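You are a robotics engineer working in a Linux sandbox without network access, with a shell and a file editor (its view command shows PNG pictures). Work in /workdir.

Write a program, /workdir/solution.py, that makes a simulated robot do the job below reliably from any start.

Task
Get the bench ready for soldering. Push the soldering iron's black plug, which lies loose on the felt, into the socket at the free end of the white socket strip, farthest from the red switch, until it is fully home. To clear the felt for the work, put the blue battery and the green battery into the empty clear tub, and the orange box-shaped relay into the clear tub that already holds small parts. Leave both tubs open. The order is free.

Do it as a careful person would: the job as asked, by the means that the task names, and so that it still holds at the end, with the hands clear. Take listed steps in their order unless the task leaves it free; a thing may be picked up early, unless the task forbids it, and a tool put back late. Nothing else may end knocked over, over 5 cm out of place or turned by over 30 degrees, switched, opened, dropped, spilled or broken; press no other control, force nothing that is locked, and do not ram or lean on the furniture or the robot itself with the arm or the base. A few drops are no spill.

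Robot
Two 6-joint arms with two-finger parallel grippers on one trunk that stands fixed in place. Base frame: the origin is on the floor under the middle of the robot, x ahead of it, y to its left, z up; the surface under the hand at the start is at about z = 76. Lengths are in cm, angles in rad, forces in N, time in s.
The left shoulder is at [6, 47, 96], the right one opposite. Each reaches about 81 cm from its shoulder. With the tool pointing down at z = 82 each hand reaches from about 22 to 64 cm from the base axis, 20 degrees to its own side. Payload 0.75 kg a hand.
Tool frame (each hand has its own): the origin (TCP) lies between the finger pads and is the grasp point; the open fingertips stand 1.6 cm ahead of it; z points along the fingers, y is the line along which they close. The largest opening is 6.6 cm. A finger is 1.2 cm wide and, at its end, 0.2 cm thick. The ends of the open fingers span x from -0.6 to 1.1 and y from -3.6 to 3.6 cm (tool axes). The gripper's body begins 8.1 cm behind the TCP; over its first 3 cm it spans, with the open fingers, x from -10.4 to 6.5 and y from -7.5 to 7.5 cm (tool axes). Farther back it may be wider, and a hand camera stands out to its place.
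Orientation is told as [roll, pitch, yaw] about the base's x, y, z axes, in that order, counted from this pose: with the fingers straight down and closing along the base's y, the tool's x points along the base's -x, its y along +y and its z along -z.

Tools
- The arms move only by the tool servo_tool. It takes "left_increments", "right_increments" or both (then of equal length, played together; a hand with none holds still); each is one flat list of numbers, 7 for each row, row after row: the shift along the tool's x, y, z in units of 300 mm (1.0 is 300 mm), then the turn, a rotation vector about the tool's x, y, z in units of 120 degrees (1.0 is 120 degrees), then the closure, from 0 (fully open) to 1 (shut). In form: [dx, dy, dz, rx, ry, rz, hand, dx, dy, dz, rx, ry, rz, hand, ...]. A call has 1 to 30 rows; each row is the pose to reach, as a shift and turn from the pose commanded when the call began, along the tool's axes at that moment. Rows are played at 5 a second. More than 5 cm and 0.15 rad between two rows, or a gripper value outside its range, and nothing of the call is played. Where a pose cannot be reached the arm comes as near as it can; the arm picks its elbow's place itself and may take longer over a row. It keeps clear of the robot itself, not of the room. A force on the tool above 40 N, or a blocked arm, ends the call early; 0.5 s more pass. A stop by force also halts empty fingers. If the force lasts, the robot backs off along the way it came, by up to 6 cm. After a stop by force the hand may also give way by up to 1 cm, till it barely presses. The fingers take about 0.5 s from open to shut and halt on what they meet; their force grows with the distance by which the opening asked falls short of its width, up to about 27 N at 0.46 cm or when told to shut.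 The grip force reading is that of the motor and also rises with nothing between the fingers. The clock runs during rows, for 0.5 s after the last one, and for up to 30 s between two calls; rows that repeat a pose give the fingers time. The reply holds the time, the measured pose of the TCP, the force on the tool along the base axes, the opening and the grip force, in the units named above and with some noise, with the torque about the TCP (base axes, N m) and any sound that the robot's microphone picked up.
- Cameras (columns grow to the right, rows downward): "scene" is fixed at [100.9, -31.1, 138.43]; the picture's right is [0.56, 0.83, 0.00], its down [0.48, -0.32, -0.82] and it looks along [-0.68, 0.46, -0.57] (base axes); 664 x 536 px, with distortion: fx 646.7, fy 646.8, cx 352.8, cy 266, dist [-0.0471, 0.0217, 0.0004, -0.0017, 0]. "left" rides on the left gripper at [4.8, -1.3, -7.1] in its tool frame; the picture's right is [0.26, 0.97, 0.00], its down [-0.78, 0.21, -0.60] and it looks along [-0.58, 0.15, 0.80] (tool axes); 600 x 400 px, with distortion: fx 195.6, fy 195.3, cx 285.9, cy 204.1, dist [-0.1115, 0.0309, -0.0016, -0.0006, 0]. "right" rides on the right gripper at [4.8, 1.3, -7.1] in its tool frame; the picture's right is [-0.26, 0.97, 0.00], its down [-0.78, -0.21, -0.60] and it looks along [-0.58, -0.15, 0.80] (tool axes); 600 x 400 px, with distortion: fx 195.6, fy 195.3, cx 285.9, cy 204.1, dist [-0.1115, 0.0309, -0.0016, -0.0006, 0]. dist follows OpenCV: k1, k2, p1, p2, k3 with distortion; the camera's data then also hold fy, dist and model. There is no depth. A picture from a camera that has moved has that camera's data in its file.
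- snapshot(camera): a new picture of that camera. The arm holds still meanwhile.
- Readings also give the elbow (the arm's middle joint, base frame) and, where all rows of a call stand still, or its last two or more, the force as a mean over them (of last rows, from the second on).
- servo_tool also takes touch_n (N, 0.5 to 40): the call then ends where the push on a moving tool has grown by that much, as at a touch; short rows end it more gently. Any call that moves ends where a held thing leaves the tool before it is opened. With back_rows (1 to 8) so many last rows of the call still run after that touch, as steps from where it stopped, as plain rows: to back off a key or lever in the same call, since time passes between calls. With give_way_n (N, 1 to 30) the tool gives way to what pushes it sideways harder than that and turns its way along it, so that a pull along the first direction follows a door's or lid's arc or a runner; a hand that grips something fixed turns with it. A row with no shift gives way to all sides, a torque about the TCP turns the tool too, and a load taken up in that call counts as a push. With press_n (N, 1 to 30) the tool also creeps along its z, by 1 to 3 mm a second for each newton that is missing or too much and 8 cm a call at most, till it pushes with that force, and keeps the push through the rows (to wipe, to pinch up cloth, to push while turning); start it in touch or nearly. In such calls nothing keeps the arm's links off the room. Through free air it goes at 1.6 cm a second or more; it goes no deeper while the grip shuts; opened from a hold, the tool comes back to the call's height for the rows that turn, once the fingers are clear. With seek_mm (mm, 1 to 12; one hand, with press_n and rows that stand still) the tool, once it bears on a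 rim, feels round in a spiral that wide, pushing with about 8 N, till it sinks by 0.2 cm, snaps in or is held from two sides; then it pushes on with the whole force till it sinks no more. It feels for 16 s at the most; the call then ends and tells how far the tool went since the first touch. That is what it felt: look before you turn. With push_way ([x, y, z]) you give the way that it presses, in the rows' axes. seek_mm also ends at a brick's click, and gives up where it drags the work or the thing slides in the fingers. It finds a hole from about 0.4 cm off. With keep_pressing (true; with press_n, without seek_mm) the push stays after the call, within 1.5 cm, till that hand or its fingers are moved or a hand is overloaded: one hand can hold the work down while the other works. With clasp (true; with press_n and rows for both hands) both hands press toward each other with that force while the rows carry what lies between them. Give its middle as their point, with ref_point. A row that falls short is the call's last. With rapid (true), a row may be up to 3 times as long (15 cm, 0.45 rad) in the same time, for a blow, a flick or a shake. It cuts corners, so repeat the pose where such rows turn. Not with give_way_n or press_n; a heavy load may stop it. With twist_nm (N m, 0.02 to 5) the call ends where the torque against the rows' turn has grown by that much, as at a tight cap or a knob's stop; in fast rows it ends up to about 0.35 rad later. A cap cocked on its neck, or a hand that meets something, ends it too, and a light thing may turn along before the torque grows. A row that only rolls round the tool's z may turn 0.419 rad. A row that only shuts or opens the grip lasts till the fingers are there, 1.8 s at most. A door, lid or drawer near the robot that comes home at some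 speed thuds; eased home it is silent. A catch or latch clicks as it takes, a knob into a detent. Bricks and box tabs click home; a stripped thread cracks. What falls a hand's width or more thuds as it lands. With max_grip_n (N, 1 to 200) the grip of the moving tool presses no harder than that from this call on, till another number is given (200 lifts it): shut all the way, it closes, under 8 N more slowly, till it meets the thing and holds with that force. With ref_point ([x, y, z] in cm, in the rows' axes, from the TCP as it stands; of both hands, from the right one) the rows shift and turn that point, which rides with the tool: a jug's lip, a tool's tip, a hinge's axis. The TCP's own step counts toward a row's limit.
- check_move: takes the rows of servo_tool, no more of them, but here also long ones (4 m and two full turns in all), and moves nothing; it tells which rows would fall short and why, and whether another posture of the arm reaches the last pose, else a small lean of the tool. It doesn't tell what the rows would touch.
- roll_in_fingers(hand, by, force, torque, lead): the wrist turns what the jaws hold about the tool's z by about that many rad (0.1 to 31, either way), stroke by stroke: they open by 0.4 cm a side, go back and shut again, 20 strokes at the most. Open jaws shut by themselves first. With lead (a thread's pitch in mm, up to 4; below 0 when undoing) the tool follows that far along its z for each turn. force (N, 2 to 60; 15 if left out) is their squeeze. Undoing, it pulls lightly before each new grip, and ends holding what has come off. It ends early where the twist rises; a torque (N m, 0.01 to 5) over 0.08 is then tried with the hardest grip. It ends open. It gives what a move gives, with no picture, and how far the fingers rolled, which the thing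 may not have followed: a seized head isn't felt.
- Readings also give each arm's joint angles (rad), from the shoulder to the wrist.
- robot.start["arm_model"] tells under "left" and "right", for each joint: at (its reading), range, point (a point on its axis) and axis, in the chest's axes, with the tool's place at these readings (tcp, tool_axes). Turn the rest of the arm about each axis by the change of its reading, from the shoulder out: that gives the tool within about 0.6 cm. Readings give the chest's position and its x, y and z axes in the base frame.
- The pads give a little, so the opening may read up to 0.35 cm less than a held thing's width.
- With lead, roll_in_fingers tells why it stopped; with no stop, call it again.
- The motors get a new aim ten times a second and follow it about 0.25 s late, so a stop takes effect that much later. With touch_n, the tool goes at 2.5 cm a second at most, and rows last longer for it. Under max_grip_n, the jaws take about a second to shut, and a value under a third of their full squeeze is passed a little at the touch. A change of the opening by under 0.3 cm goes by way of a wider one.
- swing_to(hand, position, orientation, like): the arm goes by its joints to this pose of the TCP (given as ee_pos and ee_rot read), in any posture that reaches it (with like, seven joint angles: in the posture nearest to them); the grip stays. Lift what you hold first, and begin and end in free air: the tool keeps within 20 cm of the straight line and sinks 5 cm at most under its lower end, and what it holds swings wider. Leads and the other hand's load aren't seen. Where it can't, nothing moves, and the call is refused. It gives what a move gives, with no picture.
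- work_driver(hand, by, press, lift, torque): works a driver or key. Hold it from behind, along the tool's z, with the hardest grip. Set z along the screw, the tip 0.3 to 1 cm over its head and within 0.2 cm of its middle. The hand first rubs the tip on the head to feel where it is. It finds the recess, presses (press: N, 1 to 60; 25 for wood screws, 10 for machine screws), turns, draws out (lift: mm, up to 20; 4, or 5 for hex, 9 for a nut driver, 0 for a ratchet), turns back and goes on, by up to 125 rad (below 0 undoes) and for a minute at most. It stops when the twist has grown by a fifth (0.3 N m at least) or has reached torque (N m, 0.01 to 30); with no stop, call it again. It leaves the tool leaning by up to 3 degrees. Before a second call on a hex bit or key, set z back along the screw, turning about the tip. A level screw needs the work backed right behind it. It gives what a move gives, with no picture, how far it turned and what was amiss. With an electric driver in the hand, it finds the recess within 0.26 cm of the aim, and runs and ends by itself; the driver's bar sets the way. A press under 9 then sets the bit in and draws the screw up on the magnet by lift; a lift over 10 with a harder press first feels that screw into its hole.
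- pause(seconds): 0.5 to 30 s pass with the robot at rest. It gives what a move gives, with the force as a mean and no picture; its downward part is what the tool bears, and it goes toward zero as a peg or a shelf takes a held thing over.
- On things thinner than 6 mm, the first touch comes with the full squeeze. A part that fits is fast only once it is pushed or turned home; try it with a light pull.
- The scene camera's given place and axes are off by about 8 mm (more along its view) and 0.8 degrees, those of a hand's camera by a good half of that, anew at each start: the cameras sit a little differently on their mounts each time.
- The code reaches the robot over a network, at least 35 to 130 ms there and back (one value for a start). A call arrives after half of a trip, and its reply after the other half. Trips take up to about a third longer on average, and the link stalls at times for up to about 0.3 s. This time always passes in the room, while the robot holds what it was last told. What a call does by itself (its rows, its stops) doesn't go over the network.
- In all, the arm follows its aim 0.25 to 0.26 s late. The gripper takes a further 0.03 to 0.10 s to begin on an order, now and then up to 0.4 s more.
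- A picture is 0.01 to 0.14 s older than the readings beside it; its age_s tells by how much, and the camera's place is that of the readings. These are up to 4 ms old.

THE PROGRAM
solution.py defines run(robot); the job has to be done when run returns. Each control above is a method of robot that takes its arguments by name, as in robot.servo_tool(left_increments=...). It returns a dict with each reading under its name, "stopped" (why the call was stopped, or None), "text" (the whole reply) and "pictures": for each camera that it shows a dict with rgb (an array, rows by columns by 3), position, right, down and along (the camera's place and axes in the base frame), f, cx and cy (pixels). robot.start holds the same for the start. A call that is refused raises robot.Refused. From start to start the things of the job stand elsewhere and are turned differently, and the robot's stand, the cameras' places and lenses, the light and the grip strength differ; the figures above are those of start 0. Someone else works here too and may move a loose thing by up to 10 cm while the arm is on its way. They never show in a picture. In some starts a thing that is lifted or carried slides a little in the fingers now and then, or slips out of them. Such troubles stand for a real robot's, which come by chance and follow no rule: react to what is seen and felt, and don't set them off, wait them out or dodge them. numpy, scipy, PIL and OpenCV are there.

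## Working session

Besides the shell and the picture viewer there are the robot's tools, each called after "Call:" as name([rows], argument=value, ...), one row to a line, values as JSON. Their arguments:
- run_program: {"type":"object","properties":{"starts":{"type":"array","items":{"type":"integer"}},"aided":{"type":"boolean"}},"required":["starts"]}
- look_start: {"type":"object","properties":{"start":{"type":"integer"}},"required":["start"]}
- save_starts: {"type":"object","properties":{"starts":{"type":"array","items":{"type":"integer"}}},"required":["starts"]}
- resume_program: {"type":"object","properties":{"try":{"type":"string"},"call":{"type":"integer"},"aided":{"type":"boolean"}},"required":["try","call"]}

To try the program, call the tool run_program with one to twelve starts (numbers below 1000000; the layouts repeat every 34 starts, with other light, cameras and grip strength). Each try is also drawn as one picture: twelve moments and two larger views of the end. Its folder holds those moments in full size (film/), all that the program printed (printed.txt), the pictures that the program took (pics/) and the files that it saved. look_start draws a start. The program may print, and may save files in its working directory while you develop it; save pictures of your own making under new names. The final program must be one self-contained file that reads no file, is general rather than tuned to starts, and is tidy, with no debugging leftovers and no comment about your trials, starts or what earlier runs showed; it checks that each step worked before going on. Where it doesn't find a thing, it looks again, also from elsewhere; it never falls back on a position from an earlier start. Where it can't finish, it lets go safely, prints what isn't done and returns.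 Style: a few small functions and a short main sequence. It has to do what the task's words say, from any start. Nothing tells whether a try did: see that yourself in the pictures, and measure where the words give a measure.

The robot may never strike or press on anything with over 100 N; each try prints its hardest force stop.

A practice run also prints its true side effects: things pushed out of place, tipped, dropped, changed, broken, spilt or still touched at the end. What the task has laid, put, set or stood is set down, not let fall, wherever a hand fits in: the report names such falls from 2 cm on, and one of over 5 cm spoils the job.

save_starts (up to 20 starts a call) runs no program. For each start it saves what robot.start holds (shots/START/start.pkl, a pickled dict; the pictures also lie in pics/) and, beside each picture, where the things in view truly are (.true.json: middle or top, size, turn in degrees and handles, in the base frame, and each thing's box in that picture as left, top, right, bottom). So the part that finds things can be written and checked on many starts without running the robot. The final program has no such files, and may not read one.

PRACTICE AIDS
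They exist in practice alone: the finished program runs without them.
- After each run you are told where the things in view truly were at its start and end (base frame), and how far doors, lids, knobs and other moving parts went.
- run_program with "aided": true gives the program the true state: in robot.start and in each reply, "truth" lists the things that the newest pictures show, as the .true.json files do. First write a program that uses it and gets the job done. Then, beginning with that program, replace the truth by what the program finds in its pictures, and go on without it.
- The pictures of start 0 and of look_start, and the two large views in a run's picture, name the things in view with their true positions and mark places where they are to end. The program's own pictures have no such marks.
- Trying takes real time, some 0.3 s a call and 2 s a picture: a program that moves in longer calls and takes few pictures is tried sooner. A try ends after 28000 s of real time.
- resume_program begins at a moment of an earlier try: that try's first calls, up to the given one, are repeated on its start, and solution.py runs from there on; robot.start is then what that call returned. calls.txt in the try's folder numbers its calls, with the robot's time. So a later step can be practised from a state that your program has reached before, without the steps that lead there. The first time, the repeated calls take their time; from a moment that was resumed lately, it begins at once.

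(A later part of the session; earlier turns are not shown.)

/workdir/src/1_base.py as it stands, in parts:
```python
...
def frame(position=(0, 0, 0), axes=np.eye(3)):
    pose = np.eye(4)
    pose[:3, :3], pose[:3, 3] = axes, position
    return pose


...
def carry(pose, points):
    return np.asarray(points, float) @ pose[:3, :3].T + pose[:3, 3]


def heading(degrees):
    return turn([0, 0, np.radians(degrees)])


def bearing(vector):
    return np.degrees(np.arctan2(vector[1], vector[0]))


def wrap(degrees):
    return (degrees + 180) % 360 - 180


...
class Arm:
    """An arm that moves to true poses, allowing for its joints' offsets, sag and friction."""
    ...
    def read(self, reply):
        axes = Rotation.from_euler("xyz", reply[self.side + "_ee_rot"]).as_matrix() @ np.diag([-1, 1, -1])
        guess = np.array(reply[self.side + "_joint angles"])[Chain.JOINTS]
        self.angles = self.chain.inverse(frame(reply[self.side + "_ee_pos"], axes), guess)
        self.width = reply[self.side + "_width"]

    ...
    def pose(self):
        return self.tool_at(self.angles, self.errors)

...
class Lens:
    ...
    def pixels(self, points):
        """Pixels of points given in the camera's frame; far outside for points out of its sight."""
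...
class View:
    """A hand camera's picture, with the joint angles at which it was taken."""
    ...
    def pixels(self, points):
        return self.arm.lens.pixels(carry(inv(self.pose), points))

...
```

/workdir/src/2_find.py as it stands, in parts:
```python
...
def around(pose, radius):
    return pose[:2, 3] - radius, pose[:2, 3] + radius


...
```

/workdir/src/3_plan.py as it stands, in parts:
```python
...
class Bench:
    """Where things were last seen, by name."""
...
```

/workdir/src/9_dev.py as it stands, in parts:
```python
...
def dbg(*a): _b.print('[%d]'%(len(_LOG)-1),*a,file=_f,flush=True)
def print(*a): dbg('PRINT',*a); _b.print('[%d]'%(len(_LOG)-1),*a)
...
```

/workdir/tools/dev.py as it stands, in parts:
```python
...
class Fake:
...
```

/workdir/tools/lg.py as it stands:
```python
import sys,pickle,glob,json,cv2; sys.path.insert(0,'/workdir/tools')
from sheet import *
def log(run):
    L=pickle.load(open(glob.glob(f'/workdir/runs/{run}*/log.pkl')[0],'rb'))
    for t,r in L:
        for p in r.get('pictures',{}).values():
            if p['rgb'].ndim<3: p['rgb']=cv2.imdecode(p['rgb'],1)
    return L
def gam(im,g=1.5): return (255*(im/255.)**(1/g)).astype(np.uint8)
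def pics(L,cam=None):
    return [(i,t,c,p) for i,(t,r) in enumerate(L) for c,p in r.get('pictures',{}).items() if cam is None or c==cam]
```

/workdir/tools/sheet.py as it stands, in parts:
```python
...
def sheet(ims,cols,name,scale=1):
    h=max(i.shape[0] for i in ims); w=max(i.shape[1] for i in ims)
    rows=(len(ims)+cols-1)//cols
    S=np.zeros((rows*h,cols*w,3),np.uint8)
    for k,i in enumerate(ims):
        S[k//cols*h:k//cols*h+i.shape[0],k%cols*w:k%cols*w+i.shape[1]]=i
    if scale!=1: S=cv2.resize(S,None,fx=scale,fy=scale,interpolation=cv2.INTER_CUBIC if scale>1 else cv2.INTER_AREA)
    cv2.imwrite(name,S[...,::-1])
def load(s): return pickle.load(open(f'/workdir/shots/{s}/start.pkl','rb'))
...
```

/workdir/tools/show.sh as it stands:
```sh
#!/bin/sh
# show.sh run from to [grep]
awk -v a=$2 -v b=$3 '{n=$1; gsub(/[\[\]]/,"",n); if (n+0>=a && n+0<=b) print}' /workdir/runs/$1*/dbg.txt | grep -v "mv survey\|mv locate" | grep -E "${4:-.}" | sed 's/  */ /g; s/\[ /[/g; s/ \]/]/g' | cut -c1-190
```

Call:
run_program(starts=[111,114,116,117,119,125], aided=true)

```text
start 111: the program ran to its end; ended at 670 s after 427 calls; force stops 0; side effects: none; picture: runs/020_start111/film.png
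truly, at the start (base frame, cm): soldering iron plug middle [58.3, 10.1, 78.1], turned 71.0 degrees; socket middle [65.0, 19.0, 79.6], turned 90.0 degrees; penlight battery middle [46.7, 2.2, 76.7], turned -94.0 degrees; lidded spare tub middle [51.1, 26.2, 78.7], turned 104.0 degrees; penlight battery middle [55.9, 16.4, 76.7], turned 85.0 degrees; orange power relay middle [44.4, -32.4, 77.0], turned -169.0 degrees; clear parts tub middle [49.0, -11.0, 78.8], turned 90.0 degrees; small yellow transformer middle [46.4, -10.1, 77.0], turned 55.0 degrees; blue relay middle [49.1, -11.1, 78.3], turned -128.0 degrees; black capacitor middle [47.3, -13.3, 77.0], turned -145.0 degrees; dark green capacitor middle [47.1, -8.5, 77.0], turned 90.0 degrees; pale yellow disc capacitor middle [48.5, -8.9, 77.6], turned 109.0 degrees; dark purple capacitor middle [48.1, -10.8, 77.0], turned 140.0 degrees; black transistor middle [49.0, -13.8, 76.6], turned 140.0 degrees; long black capacitor middle [49.9, -11.5, 77.0], turned 142.0 degrees; red film capacitor middle [50.1, -8.1, 76.7], turned 160.0 degrees
truly, at the end (base frame, cm): soldering iron plug middle [55.6, 9.7, 77.6], turned 46.0 degrees; socket middle [65.0, 19.0, 79.6], turned 90.0 degrees; penlight battery middle [46.7, 2.2, 76.7], turned -94.0 degrees; lidded spare tub middle [51.1, 26.2, 78.7], turned 104.0 degrees; penlight battery middle [55.9, 16.4, 76.7], turned 85.0 degrees; orange power relay middle [44.4, -32.4, 77.0], turned -169.0 degrees; clear parts tub middle [49.0, -11.0, 78.8], turned 90.0 degrees; fume fan vanes middle [44.0, 60.3, 102.5], turned to -0.0 degrees (shut 0.0, open 180.0); cross screwdriver middle [35.0, -45.0, 77.5], turned 90.0 degrees; fume fan speed dial middle [44.0, 57.5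, 80.7], turned to 0.0 degrees (shut 0.0, open 120.0); fume fan middle [44.0, 64.5, 95.9], turned 0.0 degrees; third right parts cabinet drawer middle [11.5, 70.9, 102.2], slid to 0.0 (shut 0.0, open 12.5); fume fan cord middle [52.8, 47.1, 77.0]; second right parts cabinet drawer middle [11.5, 70.9, 109.5], slid to 0.0 (shut 0.0, open 12.5); bottom right parts cabinet drawer middle [11.5, 70.9, 94.9], slid to 0.0 (shut 0.0, open 12.5); top right parts cabinet drawer middle [11.5, 70.9, 116.8], slid to 0.0 (shut 0.0, open 12.5)
truly, parts that move: fume fan vanes turns from 0 (shut) to 180 (open) degrees: -0 at the start, -0 to -0 on the way, -0 at the end; tweezers leg turns from 0 (shut) to 5 (open) degrees: -0 at the start, -0 to -0 on the way, -0 at the end; fume fan speed dial turns from 0 (shut) to 120 (open) degrees: 0 at the start, 0 to 0 on the way, 0 at the end; second right parts cabinet drawer slides from 0 (shut) to 125 (open) mm: 0 at the start, 0 to 0 on the way, 0 at the end; bottom right parts cabinet drawer slides from 0 (shut) to 125 (open) mm: 0 at the start, 0 to 0 on the way, 0 at the end; top right parts cabinet drawer slides from 0 (shut) to 125 (open) mm: 0 at the start, 0 to 0 on the way, 0 at the end; bench mains switch turns from -12 (shut) to 12 (open) degrees: -12 at the start, -12 to -12 on the way, -12 at the end; multimeter dial turns from 0 (shut) to 180 (open) degrees: 0 at the start, 0 to 0 on the way, 0 at the end
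[84] DROP at 0.3 from [59.96 13.14 86.11] TRUE [([57.9, 9.2, 78.1], 75.0, 0)]
[84] plug: dropped
[115] DROP at 1.0 from [64.98 19.2  85.97] TRUE [([65.3, 17.0, 81.7], 58.0, 21)]
[115] plug: dropped
[177] plug: neither hand gets at it
[190] plug: neither hand gets at it
[203] plug: neither hand gets at it
[216] plug: neither hand gets at it
[229] plug: neither hand gets at it
[242] plug: neither hand gets at it
[255] plug: neither hand gets at it
[268] plug: neither hand gets at it
[281] plug: neither hand gets at it
[294] plug: neither hand gets at it
[307] plug: neither hand gets at it
[320] plug: neither hand gets at it
[333] plug: neither hand gets at it
[346] plug: neither hand gets at it
[359] plug: neither hand gets at it
[372] plug: neither hand gets at it
[385] plug: neither hand gets at it
[398] plug: neither hand gets at it
[411] plug: neither hand gets at it
[424] plug: neither hand gets at it
[427] Not done: plug

start 114: the program ran to its end; ended at 447 s after 304 calls; force stops 0; side effects: none; picture: runs/020_start114/film.png
truly, at the start (base frame, cm): soldering iron plug middle [47.1, 0.7, 78.1], turned 74.0 degrees; socket middle [65.0, 19.0, 79.6], turned 90.0 degrees; penlight battery middle [39.3, -1.8, 76.7], turned -69.0 degrees; lidded spare tub middle [35.4, 12.7, 78.7], turned 37.0 degrees; penlight battery middle [52.1, 24.0, 76.7], turned 83.0 degrees; orange power relay middle [47.6, -21.8, 77.0], turned 26.0 degrees; clear parts tub middle [49.0, -11.0, 78.8], turned 90.0 degrees; small yellow transformer middle [46.4, -10.2, 77.0], turned 55.0 degrees; blue relay middle [49.1, -11.1, 78.3], turned -128.0 degrees; dark green capacitor middle [47.1, -8.5, 77.0], turned 90.0 degrees; black capacitor middle [47.3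, -13.3, 77.0], turned -145.0 degrees; pale yellow disc capacitor middle [48.5, -8.9, 77.6], turned 109.0 degrees; dark purple capacitor middle [48.1, -10.8, 77.0], turned 140.0 degrees; dark grey inductor middle [48.7, -8.8, 76.9], turned 90.0 degrees; black transistor middle [49.0, -13.8, 76.6], turned 140.0 degrees; long black capacitor middle [49.9, -11.5, 77.0], turned 142.0 degrees
truly, at the end (base frame, cm): soldering iron plug middle [65.8, 19.0, 80.4], turned 90.0 degrees; socket middle [65.0, 19.0, 79.6], turned 90.0 degrees; penlight battery middle [39.3, -1.8, 76.7], turned -69.0 degrees; lidded spare tub middle [35.4, 12.7, 78.7], turned 37.0 degrees; penlight battery middle [52.1, 24.0, 76.7], turned 83.0 degrees; orange power relay middle [47.6, -21.8, 77.0], turned 26.0 degrees; clear parts tub middle [49.0, -11.0, 78.8], turned 90.0 degrees; cross screwdriver middle [35.0, -45.0, 77.5], turned 90.0 degrees; fume fan middle [44.0, 64.5, 95.9], turned 0.0 degrees; fume fan cord middle [52.9, 47.1, 77.0]; black capacitor middle [47.3, -13.3, 77.0], turned -145.0 degrees; black transistor middle [49.0, -13.8, 76.6], turned 140.0 degrees; blue relay middle [49.1, -11.1, 78.3], turned -128.0 degrees; steel tweezers middle [59.2, -35.5, 76.4], turned 90.0 degrees; small yellow transformer middle [46.4, -10.2, 77.0], turned 55.0 degrees; tweezers leg middle [59.8, -36.4, 76.4], turned to -0.0 degrees (shut 0.0, open 5.0)
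truly, parts that move: fume fan vanes turns from 0 (shut) to 180 (open) degrees: -0 at the start, -0 to -0 on the way, -0 at the end; tweezers leg turns from 0 (shut) to 5 (open) degrees: -0 at the start, -0 to -0 on the way, -0 at the end; fume fan speed dial turns from 0 (shut) to 120 (open) degrees: 0 at the start, 0 to 0 on the way, 0 at the end; bench mains switch turns from -12 (shut) to 12 (open) degrees: -12 at the start, -12 to -12 on the way, -12 at the end; multimeter dial turns from 0 (shut) to 180 (open) degrees: 0 at the start, 0 to 0 on the way, 0 at the end
[84] DROP at 0.8 from [61.13 15.81 86.01] TRUE [([56.7, 15.0, 78.3], 60.0, 18)]
[84] plug: dropped
[113] plug: it has moved
[130] plug: it has moved
[161] DROP at 0.8 from [63.   18.91 86.04] TRUE [([61.3, 15.6, 81.2], 61.0, 32)]
[161] plug: dropped
[237] plug: the left arm was stopped: stopped in row 7 (left hand): the held thing left the tool; the commanded pose is now the measured one
[304] The bench is ready.

start 116: the program ran to its end; ended at 821 s after 557 calls; force stops 2, the hardest at 40 N; side effects: none; picture: runs/020_start116/film.png
truly, at the start (base frame, cm): soldering iron plug middle [49.3, -1.9, 78.0], turned 10.0 degrees; socket middle [65.0, 19.0, 79.6], turned 90.0 degrees; penlight battery middle [34.4, -5.0, 76.7], turned 92.0 degrees; lidded spare tub middle [40.4, 14.9, 78.7], turned 103.0 degrees; penlight battery middle [54.7, 14.4, 76.7], turned -30.0 degrees; orange power relay middle [33.8, -15.1, 77.0], turned 150.0 degrees; clear parts tub middle [49.0, -11.0, 78.8], turned 90.0 degrees; dark green capacitor middle [47.1, -8.5, 77.0], turned 90.0 degrees; pale yellow disc capacitor middle [48.5, -8.9, 77.6], turned 109.0 degrees; small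 yellow transformer middle [46.4, -10.2, 77.0], turned 55.0 degrees; dark grey inductor middle [48.7, -8.8, 76.9], turned 90.0 degrees; red film capacitor middle [50.1, -8.1, 76.7], turned 160.0 degrees; blue relay middle [49.1, -11.1, 78.3], turned -128.0 degrees; black capacitor middle [47.3, -13.3, 77.0], turned -145.0 degrees; dark purple capacitor middle [48.1, -10.8, 77.0], turned 140.0 degrees; eight-pin chip middle [51.1, -9.1, 76.6], turned 140.0 degrees
truly, at the end (base frame, cm): soldering iron plug middle [65.8, 19.0, 80.4], turned 90.0 degrees; socket middle [65.0, 19.0, 79.6], turned 90.0 degrees; penlight battery middle [34.4, -5.0, 76.7], turned 92.0 degrees; lidded spare tub middle [40.4, 14.9, 78.7], turned 103.0 degrees; penlight battery middle [54.8, 14.3, 76.7], turned -31.0 degrees; orange power relay middle [33.8, -15.1, 77.0], turned 150.0 degrees; clear parts tub middle [49.0, -11.3, 78.8], turned 87.0 degrees; fume fan vanes middle [44.0, 60.3, 102.5], turned to -0.0 degrees (shut 0.0, open 180.0); cross screwdriver middle [35.0, -45.0, 77.5], turned 90.0 degrees; fume fan speed dial middle [44.0, 57.5, 80.7], turned to 0.0 degrees (shut 0.0, open 120.0); fume fan middle [44.0, 64.5, 95.9], turned 0.0 degrees; bottom right parts cabinet drawer middle [11.5, 70.9, 94.9], slid to 0.0 (shut 0.0, open 12.5); fume fan cord middle [52.9, 47.1, 77.0]; black capacitor middle [47.3, -13.6, 77.0], turned -148.0 degrees; black transistor middle [48.9, -14.1, 76.6], turned 137.0 degrees; steel tweezers middle [59.2, -35.5, 76.4], turned 90.0 degrees
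truly, parts that move: fume fan vanes turns from 0 (shut) to 180 (open) degrees: -0 at the start, -0 to -0 on the way, -0 at the end; fume fan speed dial turns from 0 (shut) to 120 (open) degrees: 0 at the start, 0 to 0 on the way, 0 at the end; tweezers leg turns from 0 (shut) to 5 (open) degrees: -0 at the start, -0 to -0 on the way, -0 at the end; bottom right parts cabinet drawer slides from 0 (shut) to 125 (open) mm: 0 at the start, 0 to 0 on the way, 0 at the end; bench mains switch turns from -12 (shut) to 12 (open) degrees: -12 at the start, -12 to -12 on the way, -12 at the end; multimeter dial turns from 0 (shut) to 180 (open) degrees: 0 at the start, 0 to 0 on the way, 0 at the end
[84] DROP at 1.0 from [65.58 18.41 85.85] TRUE [([63.0, 20.3, 82.3], 19.0, 51)]
[84] plug: dropped
[109] plug: the plug is not where it was
[225] DROP at 1.0 from [65.62 18.31 86.18] TRUE [([60.8, 20.1, 81.4], 11.0, 25)]
[225] plug: dropped
[289] plug: it has moved
[360] DROP at 1.0 from [65.77 18.09 86.16] TRUE [([62.1, 19.4, 82.0], 27.0, 9)]
[360] plug: dropped
[527] plug: the left arm was stopped: stopped in row 2 (left hand): the force on the tool passed its limit at 40 N (the readings are from after the stop); the commanded pose is now the measured one
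[547] plug: the left arm was stopped: stopped in row 10 (left hand): the force on the tool passed its limit at 40 N (the readings are from after the stop); the commanded pose is now the measured one
[557] The bench is ready.

start 117: the program ran to its end; ended at 406 s after 284 calls; force stops 1, the hardest at 40 N; side effects: none; picture: runs/020_start117/film.png
truly, at the start (base frame, cm): soldering iron plug middle [52.2, 2.7, 78.1], turned 121.0 degrees; socket middle [65.0, 19.0, 79.6], turned 90.0 degrees; penlight battery middle [45.0, 0.7, 76.7], turned -58.0 degrees; lidded spare tub middle [43.5, 15.2, 78.7], turned -160.0 degrees; penlight battery middle [52.0, 24.6, 76.7], turned -160.0 degrees; orange power relay middle [40.5, -6.0, 77.0], turned -120.0 degrees; clear parts tub middle [49.0, -11.0, 78.8], turned 90.0 degrees; small yellow transformer middle [46.4, -10.1, 77.0], turned 55.0 degrees; dark green capacitor middle [47.1, -8.5, 77.0], turned 90.0 degrees; pale yellow disc capacitor middle [48.5, -8.9, 77.6], turned 109.0 degrees; blue relay middle [49.1, -11.1, 78.3], turned -128.0 degrees; black capacitor middle [47.3, -13.3, 77.0], turned -145.0 degrees; dark purple capacitor middle [48.1, -10.8, 77.0], turned 140.0 degrees; dark grey inductor middle [48.7, -8.8, 76.9], turned 90.0 degrees; red film capacitor middle [50.1, -8.1, 76.7], turned 160.0 degrees; long black capacitor middle [49.9, -11.5, 77.0], turned 142.0 degrees
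truly, at the end (base frame, cm): soldering iron plug middle [65.8, 19.0, 80.4], turned 90.0 degrees; socket middle [65.0, 19.0, 79.6], turned 90.0 degrees; penlight battery middle [45.0, 0.7, 76.7], turned -58.0 degrees; lidded spare tub middle [43.5, 15.2, 78.7], turned -160.0 degrees; penlight battery middle [52.0, 24.6, 76.7], turned -160.0 degrees; orange power relay middle [40.5, -6.0, 77.0], turned -120.0 degrees; clear parts tub middle [49.0, -11.0, 78.8], turned 90.0 degrees; fume fan vanes middle [44.0, 60.3, 102.5], turned to -0.0 degrees (shut 0.0, open 180.0); cross screwdriver middle [35.0, -45.0, 77.5], turned 90.0 degrees; fume fan speed dial middle [44.0, 57.5, 80.7], turned to 0.0 degrees (shut 0.0, open 120.0); fume fan middle [44.0, 64.5, 95.9], turned 0.0 degrees; fume fan cord middle [52.8, 47.1, 77.0]; black capacitor middle [47.3, -13.3, 77.0], turned -145.0 degrees; steel tweezers middle [59.2, -35.5, 76.4], turned 90.0 degrees; black transistor middle [49.0, -13.8, 76.6], turned 140.0 degrees; tweezers leg middle [59.8, -36.3, 76.4], turned to -0.0 degrees (shut 0.0, open 5.0)
truly, parts that move: fume fan vanes turns from 0 (shut) to 180 (open) degrees: -0 at the start, -0 to -0 on the way, -0 at the end; fume fan speed dial turns from 0 (shut) to 120 (open) degrees: 0 at the start, 0 to 0 on the way, 0 at the end; tweezers leg turns from 0 (shut) to 5 (open) degrees: -0 at the start, -0 to -0 on the way, -0 at the end; bottom right parts cabinet drawer slides from 0 (shut) to 125 (open) mm: 0 at the start, 0 to 0 on the way, 0 at the end; bench mains switch turns from -12 (shut) to 12 (open) degrees: -12 at the start, -12 to -12 on the way, -12 at the end; multimeter dial turns from 0 (shut) to 180 (open) degrees: 0 at the start, 0 to 0 on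 the way, 0 at the end
[84] DROP at 0.0 from [52.27  3.34 87.07] TRUE [([52.5, 0.1, 78.1], 127.0, 1)]
[84] plug: dropped
[156] DROP at 0.0 from [46.05  4.57 86.07] TRUE [([48.6, -1.0, 78.1], 126.0, 0)]
[156] plug: dropped
[199] DROP at 0.6 from [58.77 11.6  86.37] TRUE [([55.4, 10.4, 78.1], 95.0, 1)]
[199] plug: dropped
[274] plug: the left arm was stopped: stopped in row 11 (left hand): the force on the tool passed its limit at 40 N (the readings are from after the stop); the commanded pose is now the measured one
[284] The bench is ready.

start 119: the program ran to its end; ended at 576 s after 388 calls; force stops 0; side effects: none; picture: runs/020_start119/film.png
truly, at the start (base frame, cm): soldering iron plug middle [59.3, 8.2, 78.1], turned 98.0 degrees; socket middle [65.0, 19.0, 79.6], turned 90.0 degrees; penlight battery middle [34.7, 11.3, 76.7], turned 131.0 degrees; lidded spare tub middle [37.5, 24.8, 78.7], turned 14.0 degrees; penlight battery middle [52.8, 24.0, 76.7], turned 14.0 degrees; orange power relay middle [34.8, -13.5, 77.0], turned -114.0 degrees; clear parts tub middle [49.0, -11.0, 78.8], turned 90.0 degrees; small yellow transformer middle [46.4, -10.2, 77.0], turned 55.0 degrees; dark green capacitor middle [47.1, -8.5, 77.0], turned 90.0 degrees; blue relay middle [49.1, -11.1, 78.3], turned -128.0 degrees; pale yellow disc capacitor middle [48.5, -8.9, 77.6], turned 109.0 degrees; black capacitor middle [47.3, -13.3, 77.0], turned -145.0 degrees; dark purple capacitor middle [48.1, -10.8, 77.0], turned 140.0 degrees; fume fan vanes middle [44.0, 60.3, 102.5], turned to -0.0 degrees (shut 0.0, open 180.0); long black capacitor middle [49.9, -11.5, 77.0], turned 142.0 degrees; red film capacitor middle [50.1, -8.1,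 76.7], turned 160.0 degrees
truly, at the end (base frame, cm): soldering iron plug middle [66.5, 5.8, 78.1], turned 121.0 degrees; socket middle [65.0, 19.0, 79.6], turned 90.0 degrees; penlight battery middle [34.7, 11.3, 76.7], turned 131.0 degrees; lidded spare tub middle [37.5, 24.8, 78.7], turned 14.0 degrees; penlight battery middle [52.8, 24.0, 76.7], turned 14.0 degrees; orange power relay middle [34.8, -13.5, 77.0], turned -114.0 degrees; clear parts tub middle [49.0, -11.0, 78.8], turned 90.0 degrees; fume fan vanes middle [44.0, 60.3, 102.5], turned to -0.0 degrees (shut 0.0, open 180.0); cross screwdriver middle [35.0, -45.0, 77.5], turned 90.0 degrees; fume fan speed dial middle [44.0, 57.5, 80.7], turned to 0.0 degrees (shut 0.0, open 120.0); fume fan middle [44.0, 64.5, 95.9], turned 0.0 degrees; third right parts cabinet drawer middle [11.5, 70.9, 102.2], slid to 0.0 (shut 0.0, open 12.5); second right parts cabinet drawer middle [11.5, 70.9, 109.5], slid to 0.0 (shut 0.0, open 12.5); fume fan cord middle [52.9, 47.1, 77.0]; bottom right parts cabinet drawer middle [11.5, 70.9, 94.9], slid to 0.0 (shut 0.0, open 12.5); black capacitor middle [47.3, -13.3, 77.0], turned -145.0 degrees
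truly, parts that move: fume fan vanes turns from 0 (shut) to 180 (open) degrees: -0 at the start, -0 to -0 on the way, -0 at the end; fume fan speed dial turns from 0 (shut) to 120 (open) degrees: 0 at the start, 0 to 0 on the way, 0 at the end; tweezers leg turns from 0 (shut) to 5 (open) degrees: -0 at the start, -0 to -0 on the way, -0 at the end; third right parts cabinet drawer slides from 0 (shut) to 125 (open) mm: 0 at the start, 0 to 0 on the way, 0 at the end; second right parts cabinet drawer slides from 0 (shut) to 125 (open) mm: 0 at the start, 0 to 0 on the way, 0 at the end; bottom right parts cabinet drawer slides from 0 (shut) to 125 (open) mm: 0 at the start, 0 to 0 on the way, 0 at the end; bench mains switch turns from -12 (shut) to 12 (open) degrees: -12 at the start, -12 to -12 on the way, -12 at the end; multimeter dial turns from 0 (shut) to 180 (open) degrees: 0 at the start, 0 to 0 on the way, 0 at the end
[87] DROP at 0.8 from [63.67 16.82 86.42] TRUE [([66.5, 5.8, 78.1], 121.0, 17)]
[87] plug: dropped
[112] plug: neither hand gets at it
[125] plug: neither hand gets at it
[138] plug: neither hand gets at it
[151] plug: neither hand gets at it
[164] plug: neither hand gets at it
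[177] plug: neither hand gets at it
[190] plug: neither hand gets at it
[203] plug: neither hand gets at it
[216] plug: neither hand gets at it
[229] plug: neither hand gets at it
[242] plug: neither hand gets at it
[255] plug: neither hand gets at it
[268] plug: neither hand gets at it
[281] plug: neither hand gets at it
[294] plug: neither hand gets at it
[307] plug: neither hand gets at it
[320] plug: neither hand gets at it
[333] plug: neither hand gets at it
[346] plug: neither hand gets at it
[359] plug: neither hand gets at it
[372] plug: neither hand gets at it
[385] plug: neither hand gets at it
[388] Not done: plug

start 125: the program ran to its end; ended at 494 s after 335 calls; force stops 1, the hardest at 40 N; side effects: none; picture: runs/020_start125/film.png
truly, at the start (base frame, cm): soldering iron plug middle [47.6, -0.4, 78.0], turned 11.0 degrees; socket middle [65.0, 19.0, 79.6], turned 90.0 degrees; penlight battery middle [38.2, 4.1, 76.7], turned 74.0 degrees; lidded spare tub middle [48.5, 26.3, 78.7], turned -121.0 degrees; penlight battery middle [53.2, 11.5, 76.7], turned -95.0 degrees; orange power relay middle [36.2, -24.5, 77.0], turned 108.0 degrees; clear parts tub middle [49.0, -11.0, 78.8], turned 90.0 degrees; small yellow transformer middle [46.4, -10.2, 77.0], turned 55.0 degrees; blue relay middle [49.1, -11.1, 78.3], turned -128.0 degrees; dark green capacitor middle [47.1, -8.5, 77.0], turned 90.0 degrees; black capacitor middle [47.3, -13.3, 77.0], turned -145.0 degrees; pale yellow disc capacitor middle [48.5, -8.9, 77.6], turned 109.0 degrees; dark purple capacitor middle [48.1, -10.8, 77.0], turned 140.0 degrees; dark grey inductor middle [48.7, -8.8, 76.9], turned 90.0 degrees; black transistor middle [49.0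, -13.8, 76.6], turned 140.0 degrees; long black capacitor middle [49.9, -11.5, 77.0], turned 142.0 degrees
truly, at the end (base frame, cm): soldering iron plug middle [65.8, 19.0, 80.4], turned 90.0 degrees; socket middle [65.0, 19.0, 79.6], turned 90.0 degrees; penlight battery middle [38.2, 4.1, 76.7], turned 74.0 degrees; lidded spare tub middle [48.5, 26.3, 78.7], turned -121.0 degrees; penlight battery middle [53.2, 11.4, 76.7], turned -95.0 degrees; orange power relay middle [36.2, -24.5, 77.0], turned 108.0 degrees; clear parts tub middle [49.0, -11.0, 78.8], turned 90.0 degrees; fume fan vanes middle [44.0, 60.3, 102.5], turned to -0.0 degrees (shut 0.0, open 180.0); cross screwdriver middle [35.0, -45.0, 77.5], turned 90.0 degrees; fume fan speed dial middle [44.0, 57.5, 80.7], turned to 0.0 degrees (shut 0.0, open 120.0); fume fan middle [44.0, 64.5, 95.9], turned 0.0 degrees; third right parts cabinet drawer middle [11.5, 70.9, 102.2], slid to 0.0 (shut 0.0, open 12.5); second right parts cabinet drawer middle [11.5, 70.9, 109.5], slid to 0.0 (shut 0.0, open 12.5); fume fan cord middle [52.9, 47.1, 77.0]; bottom right parts cabinet drawer middle [11.5, 70.9, 94.9], slid to 0.0 (shut 0.0, open 12.5); top right parts cabinet drawer middle [11.5, 70.9, 116.8], slid to 0.0 (shut 0.0, open 12.5)
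truly, parts that move: fume fan vanes turns from 0 (shut) to 180 (open) degrees: -0 at the start, -0 to -0 on the way, -0 at the end; tweezers leg turns from 0 (shut) to 5 (open) degrees: -0 at the start, -0 to -0 on the way, -0 at the end; fume fan speed dial turns from 0 (shut) to 120 (open) degrees: 0 at the start, 0 to 0 on the way, 0 at the end; third right parts cabinet drawer slides from 0 (shut) to 125 (open) mm: 0 at the start, 0 to 0 on the way, 0 at the end; second right parts cabinet drawer slides from 0 (shut) to 125 (open) mm: 0 at the start, 0 to 0 on the way, 0 at the end; bottom right parts cabinet drawer slides from 0 (shut) to 125 (open) mm: 0 at the start, 0 to 0 on the way, 0 at the end; top right parts cabinet drawer slides from 0 (shut) to 125 (open) mm: 0 at the start, 0 to 0 on the way, 0 at the end; bench mains switch turns from -12 (shut) to 12 (open) degrees: -12 at the start, -12 to -12 on the way, -12 at the end
[84] DROP at 0.8 from [61.64 15.01 86.11] TRUE [([57.2, 17.4, 78.3], -8.0, 31)]
[84] plug: dropped
[171] DROP at 1.0 from [65.07 18.73 85.83] TRUE [([57.9, 20.5, 78.4], -29.0, 32)]
[171] plug: dropped
[252] DROP at 0.0 from [56.3  18.03 86.2 ] TRUE [([54.1, 13.4, 78.0], -6.0, 4)]
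[252] plug: dropped
[325] plug: the left arm was stopped: stopped in row 10 (left hand): the force on the tool passed its limit at 40 N (the readings are from after the stop); the commanded pose is now the measured one
[335] The bench is ready.
```

```bash
cd /workdir; tools/show.sh 020_start111 116 180 "find_plug|plan_|held|PRINT|shift|draw_back" | cut -c1-175; echo; tools/show.sh 020_start116 84 557 "find_plug|plan_shi|PRINT" | cut -c1-150
```

```text
[128] find_plug None TRUE [([65.3, 17.0, 81.7], 58.0, 21)]
[134] find_plug [64.15 17.96 79.86] y-32.2 t19.9 TRUE [([65.3, 17.0, 81.7], 58.0, 21)]
[140] find_plug [64.07 17.86 79.92] y-32.4 t20.0 TRUE [([65.3, 17.0, 81.7], 58.0, 21)]
[140] plan_plugging inf None None
[140] plan_shifting 6.09 left grip w3.4 az0 lean54 [53.8 12.76 76.] y-7.4 t0.0 
[152] mv shift [64.94 17.31 84.05] err [-0. 0.02 -0.01] [0.2 -0.1 -0.] F [-2.1, 2.1, -8.6] w 3.35
[153] held [64. 17.96 81.16] y-31.9 t22.1 slid [-0.04 0.03 0.01] [-0. 1. 0.] share 0.97/1 c [65.3 17.15 82.81] TRUE [([65.3, 17.0, 82.8], 58.0, 21)]
[154] mv shift [53.75 12.73 84.04] err [-0.01 0.06 -0.11] [-0. 0.1 0.2] F [5.1, -2.4, 4.5] w 3.35
[155] held [53.26 13.02 80.72] y-7.3 t7.2 slid [0.26 0.11 -0.13] [-0. 7. 0.] share 0.82/27 c [54.3 12.87 82.71] TRUE [([54.5, 12.6, 82.9], 83.0, 0)]
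[156] mv shift [53.88 12.6 80.24] err [0.01 -0.1 0.19] [-0.2 -0.1 -0.1] F [3.5, -2.8, 4.1] w 3.35
[157] mv shift/lower [53.88 12.6 80.09] err [0.01 -0.1 0.11] [0. -0.3 -0.] F [-8.3, 10.2, 7.7] w 3.35
[158] mv shift/lower [53.88 12.6 79.74] err [0.03 -0.16 0.06] [0.1 -0.1 -0.2] F [-8.6, 8.4, 6.5] w 3.35
[159] mv shift/lower [53.88 12.6 79.39] err [0.03 -0.09 0.15] [0.1 -0.3 -0.1] F [3.1, -2.9, 3.4] w 3.35
[160] mv shift/lower [53.88 12.6 79.04] err [0.07 -0.17 0.04] [0.2 -0.2 -0.2] F [-9.6, 10.2, 8.5] w 3.35
[161] mv draw_back/let_go [53.94 12.44 79.08] err [0.14 -0.09 0.07] [0. -0.1 0.1] F [-10.7, 10.9, 7.1] w 3.35
[163] mv draw_back [49.3 12.9 81.8] err [0.07 -0.07 0.21] [-0. -0.6 -0.1] F [10.5, -10.7, -9.5] w 5.36
[177] find_plug [55.04 11.84 76.86] y-12.3 t64.4 TRUE [([55.6, 9.7, 77.6], 46.0, 65)]
[177] plan_plugging inf None None
[177] plan_shifting inf None None None 
[177] PRINT plug: neither hand gets at it

[84] PRINT DROP at 1.0 from [65.58 18.41 85.85] TRUE [([63.0, 20.3, 82.3], 19.0, 51)]
[84] PRINT plug: dropped
[97] find_plug None TRUE [([61.9, 19.6, 82.1], -3.0, 2)]
[103] find_plug [46.1 -12.17 74.86] y-4.1 t26.9 TRUE [([61.9, 19.6, 82.1], -3.0, 2)]
[109] find_plug None TRUE [([61.9, 19.6, 82.1], -3.0, 2)]
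[109] PRINT plug: the plug is not where it was
[162] find_plug [62.5 19.8 80.15] y-92.6 t3.2 TRUE [([61.9, 19.6, 82.1], -3.0, 2)]
[168] find_plug [62.49 19.78 80.2] y-93.3 t2.0 TRUE [([61.9, 19.6, 82.1], -3.0, 2)]
[168] plan_shifting 4.72 left grip w3.4 az30 lean27 [54.48 19.68 76.] y-43.3 t0.0 
[207] find_plug [56.53 19.79 76.08] y-71.1 t21.5 TRUE [([55.6, 20.3, 78.4], 22.0, 26)]
[225] PRINT DROP at 1.0 from [65.62 18.31 86.18] TRUE [([60.8, 20.1, 81.4], 11.0, 25)]
[225] PRINT plug: dropped
[238] find_plug None TRUE [([60.8, 20.1, 81.4], 11.0, 25)]
[244] find_plug [61.84 20.71 79.67] y116.7 t25.3 TRUE [([60.8, 20.1, 81.4], 11.0, 25)]
[250] find_plug [61.76 20.79 79.89] y-74.1 t25.4 TRUE [([60.8, 20.1, 81.4], 11.0, 25)]
[250] plan_shifting 3.15 left grip w3.4 az-6 lean27 [54. 15.93 76.] y-49.1 t0.0 
[284] find_plug [56.3 16.74 75.97] y-65.3 t26.8 TRUE [([55.5, 17.5, 78.1], 15.0, 45)]
[284] plan_shifting 1.49 left grip w3.4 az18 lean9 [55.64 17.82 76.] y-65.3 t0.0 
[289] PRINT plug: it has moved
[303] find_plug [56.27 16.55 76.02] y-69.3 t30.5 TRUE [([55.5, 17.5, 78.1], 15.0, 45)]
[303] plan_shifting 1.65 left grip w3.4 az18 lean18 [55.68 17.84 76.] y-44.3 t0.0 
[342] find_plug [57.16 17.54 76.06] y-60.4 t23.7 TRUE [([56.4, 18.2, 78.3], 29.0, 28)]
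[360] PRINT DROP at 1.0 from [65.77 18.09 86.16] TRUE [([62.1, 19.4, 82.0], 27.0, 9)]
[360] PRINT plug: dropped
[373] find_plug [62.16 19.73 80.24] y-63.3 t9.0 TRUE [([62.1, 19.4, 82.0], 27.0, 9)]
[379] find_plug [62.2 19.65 80.21] y-63.7 t8.1 TRUE [([62.1, 19.4, 82.0], 27.0, 9)]
[385] find_plug [62.19 19.72 80.23] y-63.4 t8.8 TRUE [([62.1, 19.4, 82.0], 27.0, 9)]
[385] plan_shifting 3.21 left grip w3.4 az6 lean36 [54.37 19.34 76.] y-63.4 t0.0 
[422] find_plug [55.65 18.95 75.99] y-73.8 t26.9 TRUE [([54.9, 19.8, 78.2], 14.0, 35)]
[422] plan_shifting 1.82 left grip w3.4 az24 lean27 [55.25 20.15 76.] y-48.8 t0.0 
[462] find_plug [56.69 19.6 75.94] y-69.4 t26.2 TRUE [([55.9, 20.5, 78.2], 18.0, 32)]
[462] plan_shifting 1.85 left grip w3.4 az18 lean27 [56.22 20.75 76.] y-44.4 t0.0 
[501] find_plug [57.43 20.58 75.99] y-69.5 t25.8 TRUE [([56.6, 21.4, 78.2], 18.0, 32)]
[527] PRINT plug: the left arm was stopped: stopped in row 2 (left hand): the force on the tool passed its limit at 40 N (the readings are from after 
[547] PRINT plug: the left arm was stopped: stopped in row 10 (left hand): the force on the tool passed its limit at 40 N (the readings are from after
[557] PRINT The bench is ready.
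```

```bash
cd /workdir && for r in 019_start110 019_start122 019_start123 020_start114 020_start117 020_start125; do echo $r; grep -B1 -E "held " runs/$r/dbg.txt | grep -A1 "mv shift" | grep held | sed 's/  */ /g; s/\[ /[/g; s/ \]/]/g; s/held.*slid/slid/; s/ c \[.*TRUE/ /' | cut -c1-120 | head -6; done; tools/show.sh 020_start114 85 260 "find_plug|plan_|PRINT" | cut -c1-150
```

```text
019_start110
[244] slid [-0.07 0.05 -0.01] [-0. 0. 0.] share 0.90/1  [([54.3, -2.8, 79.2], 140.0, 1)]
[246] slid [0.01 0. -0.] [-0. -0. 0.] share 0.98/1  [([47.5, 0.3, 79.1], 90.0, 1)]
019_start122
[269] slid [-0.02 0.03 -0.12] [0. 0. 0.] share 0.97/1  [([58.7, 5.4, 79.4], -61.0, 1)]
[271] slid [-0. -0. -0.] [0. 0. 0.] share 0.93/1  [([51.4, 9.4, 79.2], -62.0, 1)]
019_start123
[244] slid [-0.08 0.05 -0.2] [-1. -1. 1.] share 0.85/1  [([58.7, 8.4, 79.4], 152.0, 3)]
[246] slid [-0. 0.01 0.01] [-1. 5. 7.] share 0.84/27  [([56.0, 10.5, 79.4], 102.0, 0)]
020_start114
[199] slid [-0.03 -0.01 -0.02] [-0. 1. 0.] share 0.86/1  [([61.3, 15.8, 82.2], 60.0, 33)]
[201] slid [-0.01 0.02 0.02] [-1. -0. 1.] share 0.98/1  [([54.3, 19.2, 82.2], 69.0, 2)]
020_start117
[112] slid [-0.1 0.02 -0.04] [0. 1. -0.] share 0.99/1  [([52.2, 0.0, 79.0], 127.0, 1)]
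[114] slid [0.01 0.01 -0.02] [-0. -0. 0.] share 0.93/1  [([45.9, 4.2, 79.1], 127.0, 1)]
020_start125
[126] slid [0.01 0.03 -0.11] [1. -3. 3.] share 0.71/27  [([57.1, 17.6, 79.3], -8.0, 31)]
[128] slid [0.02 0. 0.05] [2. -1. 0.] share 0.91/1  [([53.8, 15.1, 80.0], -57.0, 2)]
[210] slid [-0.11 -0.05 -0.15] [-2. -3. 2.] share 0.76/27  [([57.9, 20.3, 79.5], -29.0, 32)]
[212] slid [-0.03 0.02 0.18] [5. -1. -2.] share 0.85/27  [([55.2, 17.9, 80.4], -29.0, 4)]
[97] find_plug None TRUE [([56.7, 15.0, 78.3], 60.0, 18)]
[103] find_plug [54.19 15.37 80.28] y-30.2 t38.7 TRUE [([56.7, 15.0, 78.3], 60.0, 18)]
[109] find_plug [54.11 16.35 79.47] y-34.5 t51.3 TRUE [([56.7, 15.0, 78.3], 60.0, 18)]
[109] plan_plugging inf None None
[109] plan_shifting 27.62 left grip w0.9 az134 lean134 [52.2 22.63 76.] y-50.1 t79.5 
[113] PRINT plug: it has moved
[126] find_plug [54.38 16.64 79.26] y-27.2 t50.7 TRUE [([56.7, 15.0, 78.3], 60.0, 18)]
[126] plan_plugging inf None None
[126] plan_shifting 28.95 left grip w0.9 az-145 lean142 [45.15 10.93 76.] y-28.2 t87.3 
[130] PRINT plug: it has moved
[143] find_plug [56.37 15.4 75.71] y-29.6 t18.9 TRUE [([56.7, 15.0, 78.3], 60.0, 18)]
[143] plan_plugging 0.44 grip w3.4 az-24 lean36 [64.66 19.58 79.93] y0.5 t0.0
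[161] PRINT DROP at 0.8 from [63. 18.91 86.04] TRUE [([61.3, 15.6, 81.2], 61.0, 32)]
[161] PRINT plug: dropped
[174] find_plug [60.17 17.55 79.57] y-20.2 t32.5 TRUE [([61.3, 15.6, 81.2], 61.0, 32)]
[180] find_plug [60.12 17.57 79.62] y141.8 t32.1 TRUE [([61.3, 15.6, 81.2], 61.0, 32)]
[186] find_plug [60.2 17.51 79.53] y-20.4 t32.2 TRUE [([61.3, 15.6, 81.2], 61.0, 32)]
[186] plan_plugging 3.6 grip w3.4 az-24 lean39 [64.66 19.58 79.93] y0.5 t0.0
[186] plan_shifting 5.34 left grip w3.4 az-36 lean45 [53.37 20.02 76.] y-20.4 t0.0 
[223] find_plug [54.27 19.62 75.84] y-40.7 t19.7 TRUE [([54.6, 19.1, 78.3], 48.0, 22)]
[223] plan_plugging 0.52 grip w3.4 az-18 lean33 [64.66 19.58 79.93] y0.5 t0.0
[237] PRINT plug: the left arm was stopped: stopped in row 7 (left hand): the held thing left the tool; the commanded pose is now the measured one
[250] find_plug [55.89 22.92 75.94] y-56.9 t17.9 TRUE [([56.3, 22.3, 78.3], 30.0, 22)]
[250] plan_plugging 1.0 grip w3.4 az-12 lean33 [64.66 19.58 79.93] y0.5 t0.0
```

```bash
cd /workdir && cat > tools/plugset.py <<'E'
"""collect find_plug cases from logs: plugset.py RUN... (appends to view/plugs.pkl)"""
import sys,glob,pickle,re,os,numpy as np
F='/workdir/view/plugs.pkl'; S=pickle.load(open(F,'rb')) if os.path.exists(F) else {}
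for pre in sys.argv[1:]:
  for d in sorted(glob.glob(f'/workdir/runs/{pre}*')):
    try: L=pickle.load(open(d+'/log.pkl','rb'))
    except Exception: continue
    sock=None; seen=[]
    st={k:v for k,v in L[0][1].items() if k!='truth'}; st['pictures']={'left':st['pictures']['left']}
    for line in open(d+'/dbg.txt'):
        m=re.match(r'\[(\d+)\] (find_plug|find_socket)\s+(\S.*)',line)
        if not m: continue
        k=int(m[1])
        if m[2]=='find_socket':
            q=re.match(r'\[([^\]]*)\] y(\S+)',m[3]); sock=([float(x) for x in q[1].split()],float(q[2])) if q else sock; continue
        if 'survey' in L[k][0] or sock is None: continue
        vs=[(L[i-1][1],L[i][1]['pictures']['left']['rgb']) for i in range(k-7,k+1) if 'left' in L[i][1].get('pictures',{}) and 'locate' in L[i][0]][-3:]
        t=[x for _,r in L[k-4:k+1] for x in r.get('truth',[]) if 'iron plug' in x['name']]
        if not t or len(vs)<2: continue
        key=(tuple(t[-1]['centre']),round(vs[-1][0]['left_ee_pos'][2]/3),round(vs[-1][0]['left_ee_pos'][1]/3))
        if key in seen: continue
        seen.append(key)
        S[os.path.basename(d),k]=dict(st=st,sock=sock,t=t[-1],vs=[({a:b for a,b in r.items() if a.startswith('left_')},p) for r,p in vs])
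pickle.dump(S,open(F,'wb')); print(len(S))
E
python tools/plugset.py 018 019 020; cat > tools/fp2.py <<'E'
exec(open('/workdir/tools/dev.py').read())
S=pickle.load(open('/workdir/view/plugs.pkl','rb'))
def case(key):
    c=S[key]; a=Arm(Fake(c['st']),'left'); a.errors=c['st']['errors_left']; V=[]
    for r,p in c['vs']:
        a.read(r); rgb=cv2.imdecode(p,1); v=View(a,rgb); v.rgb=rgb; V.append(v)
    return V,frame(c['sock'][0],heading(c['sock'][1])),c['t']
def test(keys,show=False):
    bad=0; E=[]
    for key in keys:
        V,sock,t=case(key); c=frame(t['centre'])
        if min(norm(v.pixels(c[None,:3,3])[0]-(290,150)) for v in V)>130: continue
        B=Bench(); B.places['socket']=sock; B.places['parts tub']=frame((49,-11 if sock[1,3]>16.5 else -16,76))
        p=find_plug(V,around(c,9),B)
        if p is None: print(key,'NONE',t['centre'],t['tilt'],'z%.0f'%V[0].pose[2,3]); bad+=1; continue
        e=carry(p,(.8,0,2.1))-t['centre']; dt=np.degrees(np.arccos(p[2,2]))-t['tilt']; dy=wrap(bearing(p[:3,0])+90-t['yaw'])
        b=norm(e)>1.3 or abs(dt)>12 or abs(dy)>25 and t['tilt']<50; bad+=b; E.append([norm(e),abs(dt)])
        if b or show: print(key,e,'tilt %d %+.0f yaw %+.0f'%(t['tilt'],dt,dy),t['centre'],'z%.0f'%V[0].pose[2,3],flush=True)
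    print('bad',bad,'of',len(E),'median',np.median(E,0),'p90',np.percentile(E,90,axis=0))
E
cat > /tmp/f.py <<'E'
exec(open('/workdir/tools/fp2.py').read())
_f=find_plug
def find_plug(V,r,B): return _f(V,r,B.places['socket'])
test(list(S)[int(sys.argv[1])::2])
E
time (OMP_NUM_THREADS=1 python /tmp/f.py 0 > /tmp/o0 & OMP_NUM_THREADS=1 python /tmp/f.py 1 > /tmp/o1; wait); cat /tmp/o0 /tmp/o1
```

```text
105
('018_start89', 170) [-1.78 -1.2   2.19] tilt 33 +89 yaw +151 [65.8, 18.7, 81.4] z108
('018_start89', 292) [-1.42 -0.94  0.42] tilt 33 +67 yaw -146 [65.8, 18.7, 81.4] z109
('020_start114', 97) [-1.05  0.07  0.74] tilt 18 +80 yaw -4 [56.7, 15.0, 78.3] z97
('020_start114', 109) [-0.58  0.55  0.42] tilt 18 +111 yaw -6 [56.7, 15.0, 78.3] z101
('020_start116', 244) NONE [60.8, 20.1, 81.4] 25 z107
('020_start116', 284) [ 0.61 -0.62  0.03] tilt 45 -14 yaw +8 [55.5, 17.5, 78.1] z97
('020_start125', 184) [ 1.42  0.79 -1.08] tilt 32 -9 yaw +166 [57.9, 20.5, 78.4] z97
bad 7 of 49 median [0.61 0.78] p90 [ 1.14 10.96]
('018_start89', 164) [-1.93 -0.85  1.38] tilt 33 +16 yaw +154 [65.8, 18.7, 81.4] z97
('018_start89', 315) [-0.35 -0.14  1.18] tilt 33 +118 yaw +18 [65.8, 18.7, 81.4] z109
('020_start114', 103) [-0.76  0.44  0.74] tilt 18 +113 yaw -6 [56.7, 15.0, 78.3] z108
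('020_start114', 126) [-0.46  0.55  0.21] tilt 18 +111 yaw -1 [56.7, 15.0, 78.3] z100
('020_start114', 180) [-1.68  1.32  0.51] tilt 32 -0 yaw +170 [61.3, 15.6, 81.2] z110
('020_start116', 238) NONE [60.8, 20.1, 81.4] 25 z97
('020_start119', 106) [-0.18  0.25  0.8 ] tilt 17 +94 yaw +31 [66.5, 5.8, 78.1] z106
('020_start125', 103) [ 0.58 -0.27 -0.13] tilt 31 -13 yaw +14 [57.2, 17.4, 78.3] z106
('020_start125', 190) [ 1.23  0.75 -0.95] tilt 32 -12 yaw +175 [57.9, 20.5, 78.4] z108
bad 9 of 51 median [0.65 0.92] p90 [ 1.14 12.94]
real	0m54.009s
user	1m44.395s
sys	0m0.657s
```

```bash
cd /workdir && cat > /tmp/g.py <<'E'
exec(open('/workdir/tools/fp2.py').read())
ims=[]
for key in [('020_start114',109),('020_start116',284),('020_start125',184),('020_start116',238),('018_start89',164)]:
    V,sock,t=case(key)
    for v in V:
        x,y=v.pixels(np.array([t['centre']]))[0].astype(int); ims.append(cv2.resize(gam(v.rgb,1.6)[max(y-40,0):max(y-40,0)+80,x-45:x+45],None,fx=2.6,fy=2.6,interpolation=cv2.INTER_CUBIC))
    print(key,t,[v.pose[:3,3] for v in V])
sheet(ims,6,'/workdir/view/a.png',1)
E
python /tmp/g.py
```

```text
('020_start114', 109) {'name': 'soldering iron plug', 'centre': [56.7, 15.0, 78.3], 'size': [3.6, 5.2, 4.2], 'yaw': 60.0, 'tilt': 18, 'foot_top_z': [75.5, 81.0]} [array([ 49.7 ,  21.33, 100.92]), array([ 47.85,  18.46, 101.12]), array([ 47.23,  15.08, 100.97])]
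('020_start116', 284) {'name': 'soldering iron plug', 'centre': [55.5, 17.5, 78.1], 'size': [3.6, 5.2, 4.2], 'yaw': 15.0, 'tilt': 45, 'foot_top_z': [74.8, 81.5]} [array([49.93, 19.54, 97.04]), array([49.01, 17.61, 97.18]), array([48.82, 15.51, 97.11])]
('020_start125', 184) {'name': 'soldering iron plug', 'centre': [57.9, 20.5, 78.4], 'size': [3.6, 5.2, 4.2], 'yaw': -29.0, 'tilt': 32, 'foot_top_z': [75.0, 81.7]} [array([49.6 , 20.24, 97.38]), array([48.3 , 17.67, 97.52]), array([47.79, 15.07, 97.29])]
('020_start116', 238) {'name': 'soldering iron plug', 'centre': [60.8, 20.1, 81.4], 'size': [3.6, 5.2, 4.2], 'yaw': 11.0, 'tilt': 25, 'foot_top_z': [78.3, 84.5]} [array([52.09, 23.33, 97.03]), array([51.34, 21.24, 97.3 ]), array([51.3 , 18.89, 97.03])]
('018_start89', 164) {'name': 'soldering iron plug', 'centre': [65.8, 18.7, 81.4], 'size': [3.6, 5.2, 4.2], 'yaw': 118.0, 'tilt': 33, 'foot_top_z': [78.1, 84.7]} [array([48.26, 16.53, 96.77]), array([46.02, 11.58, 96.96])]
```

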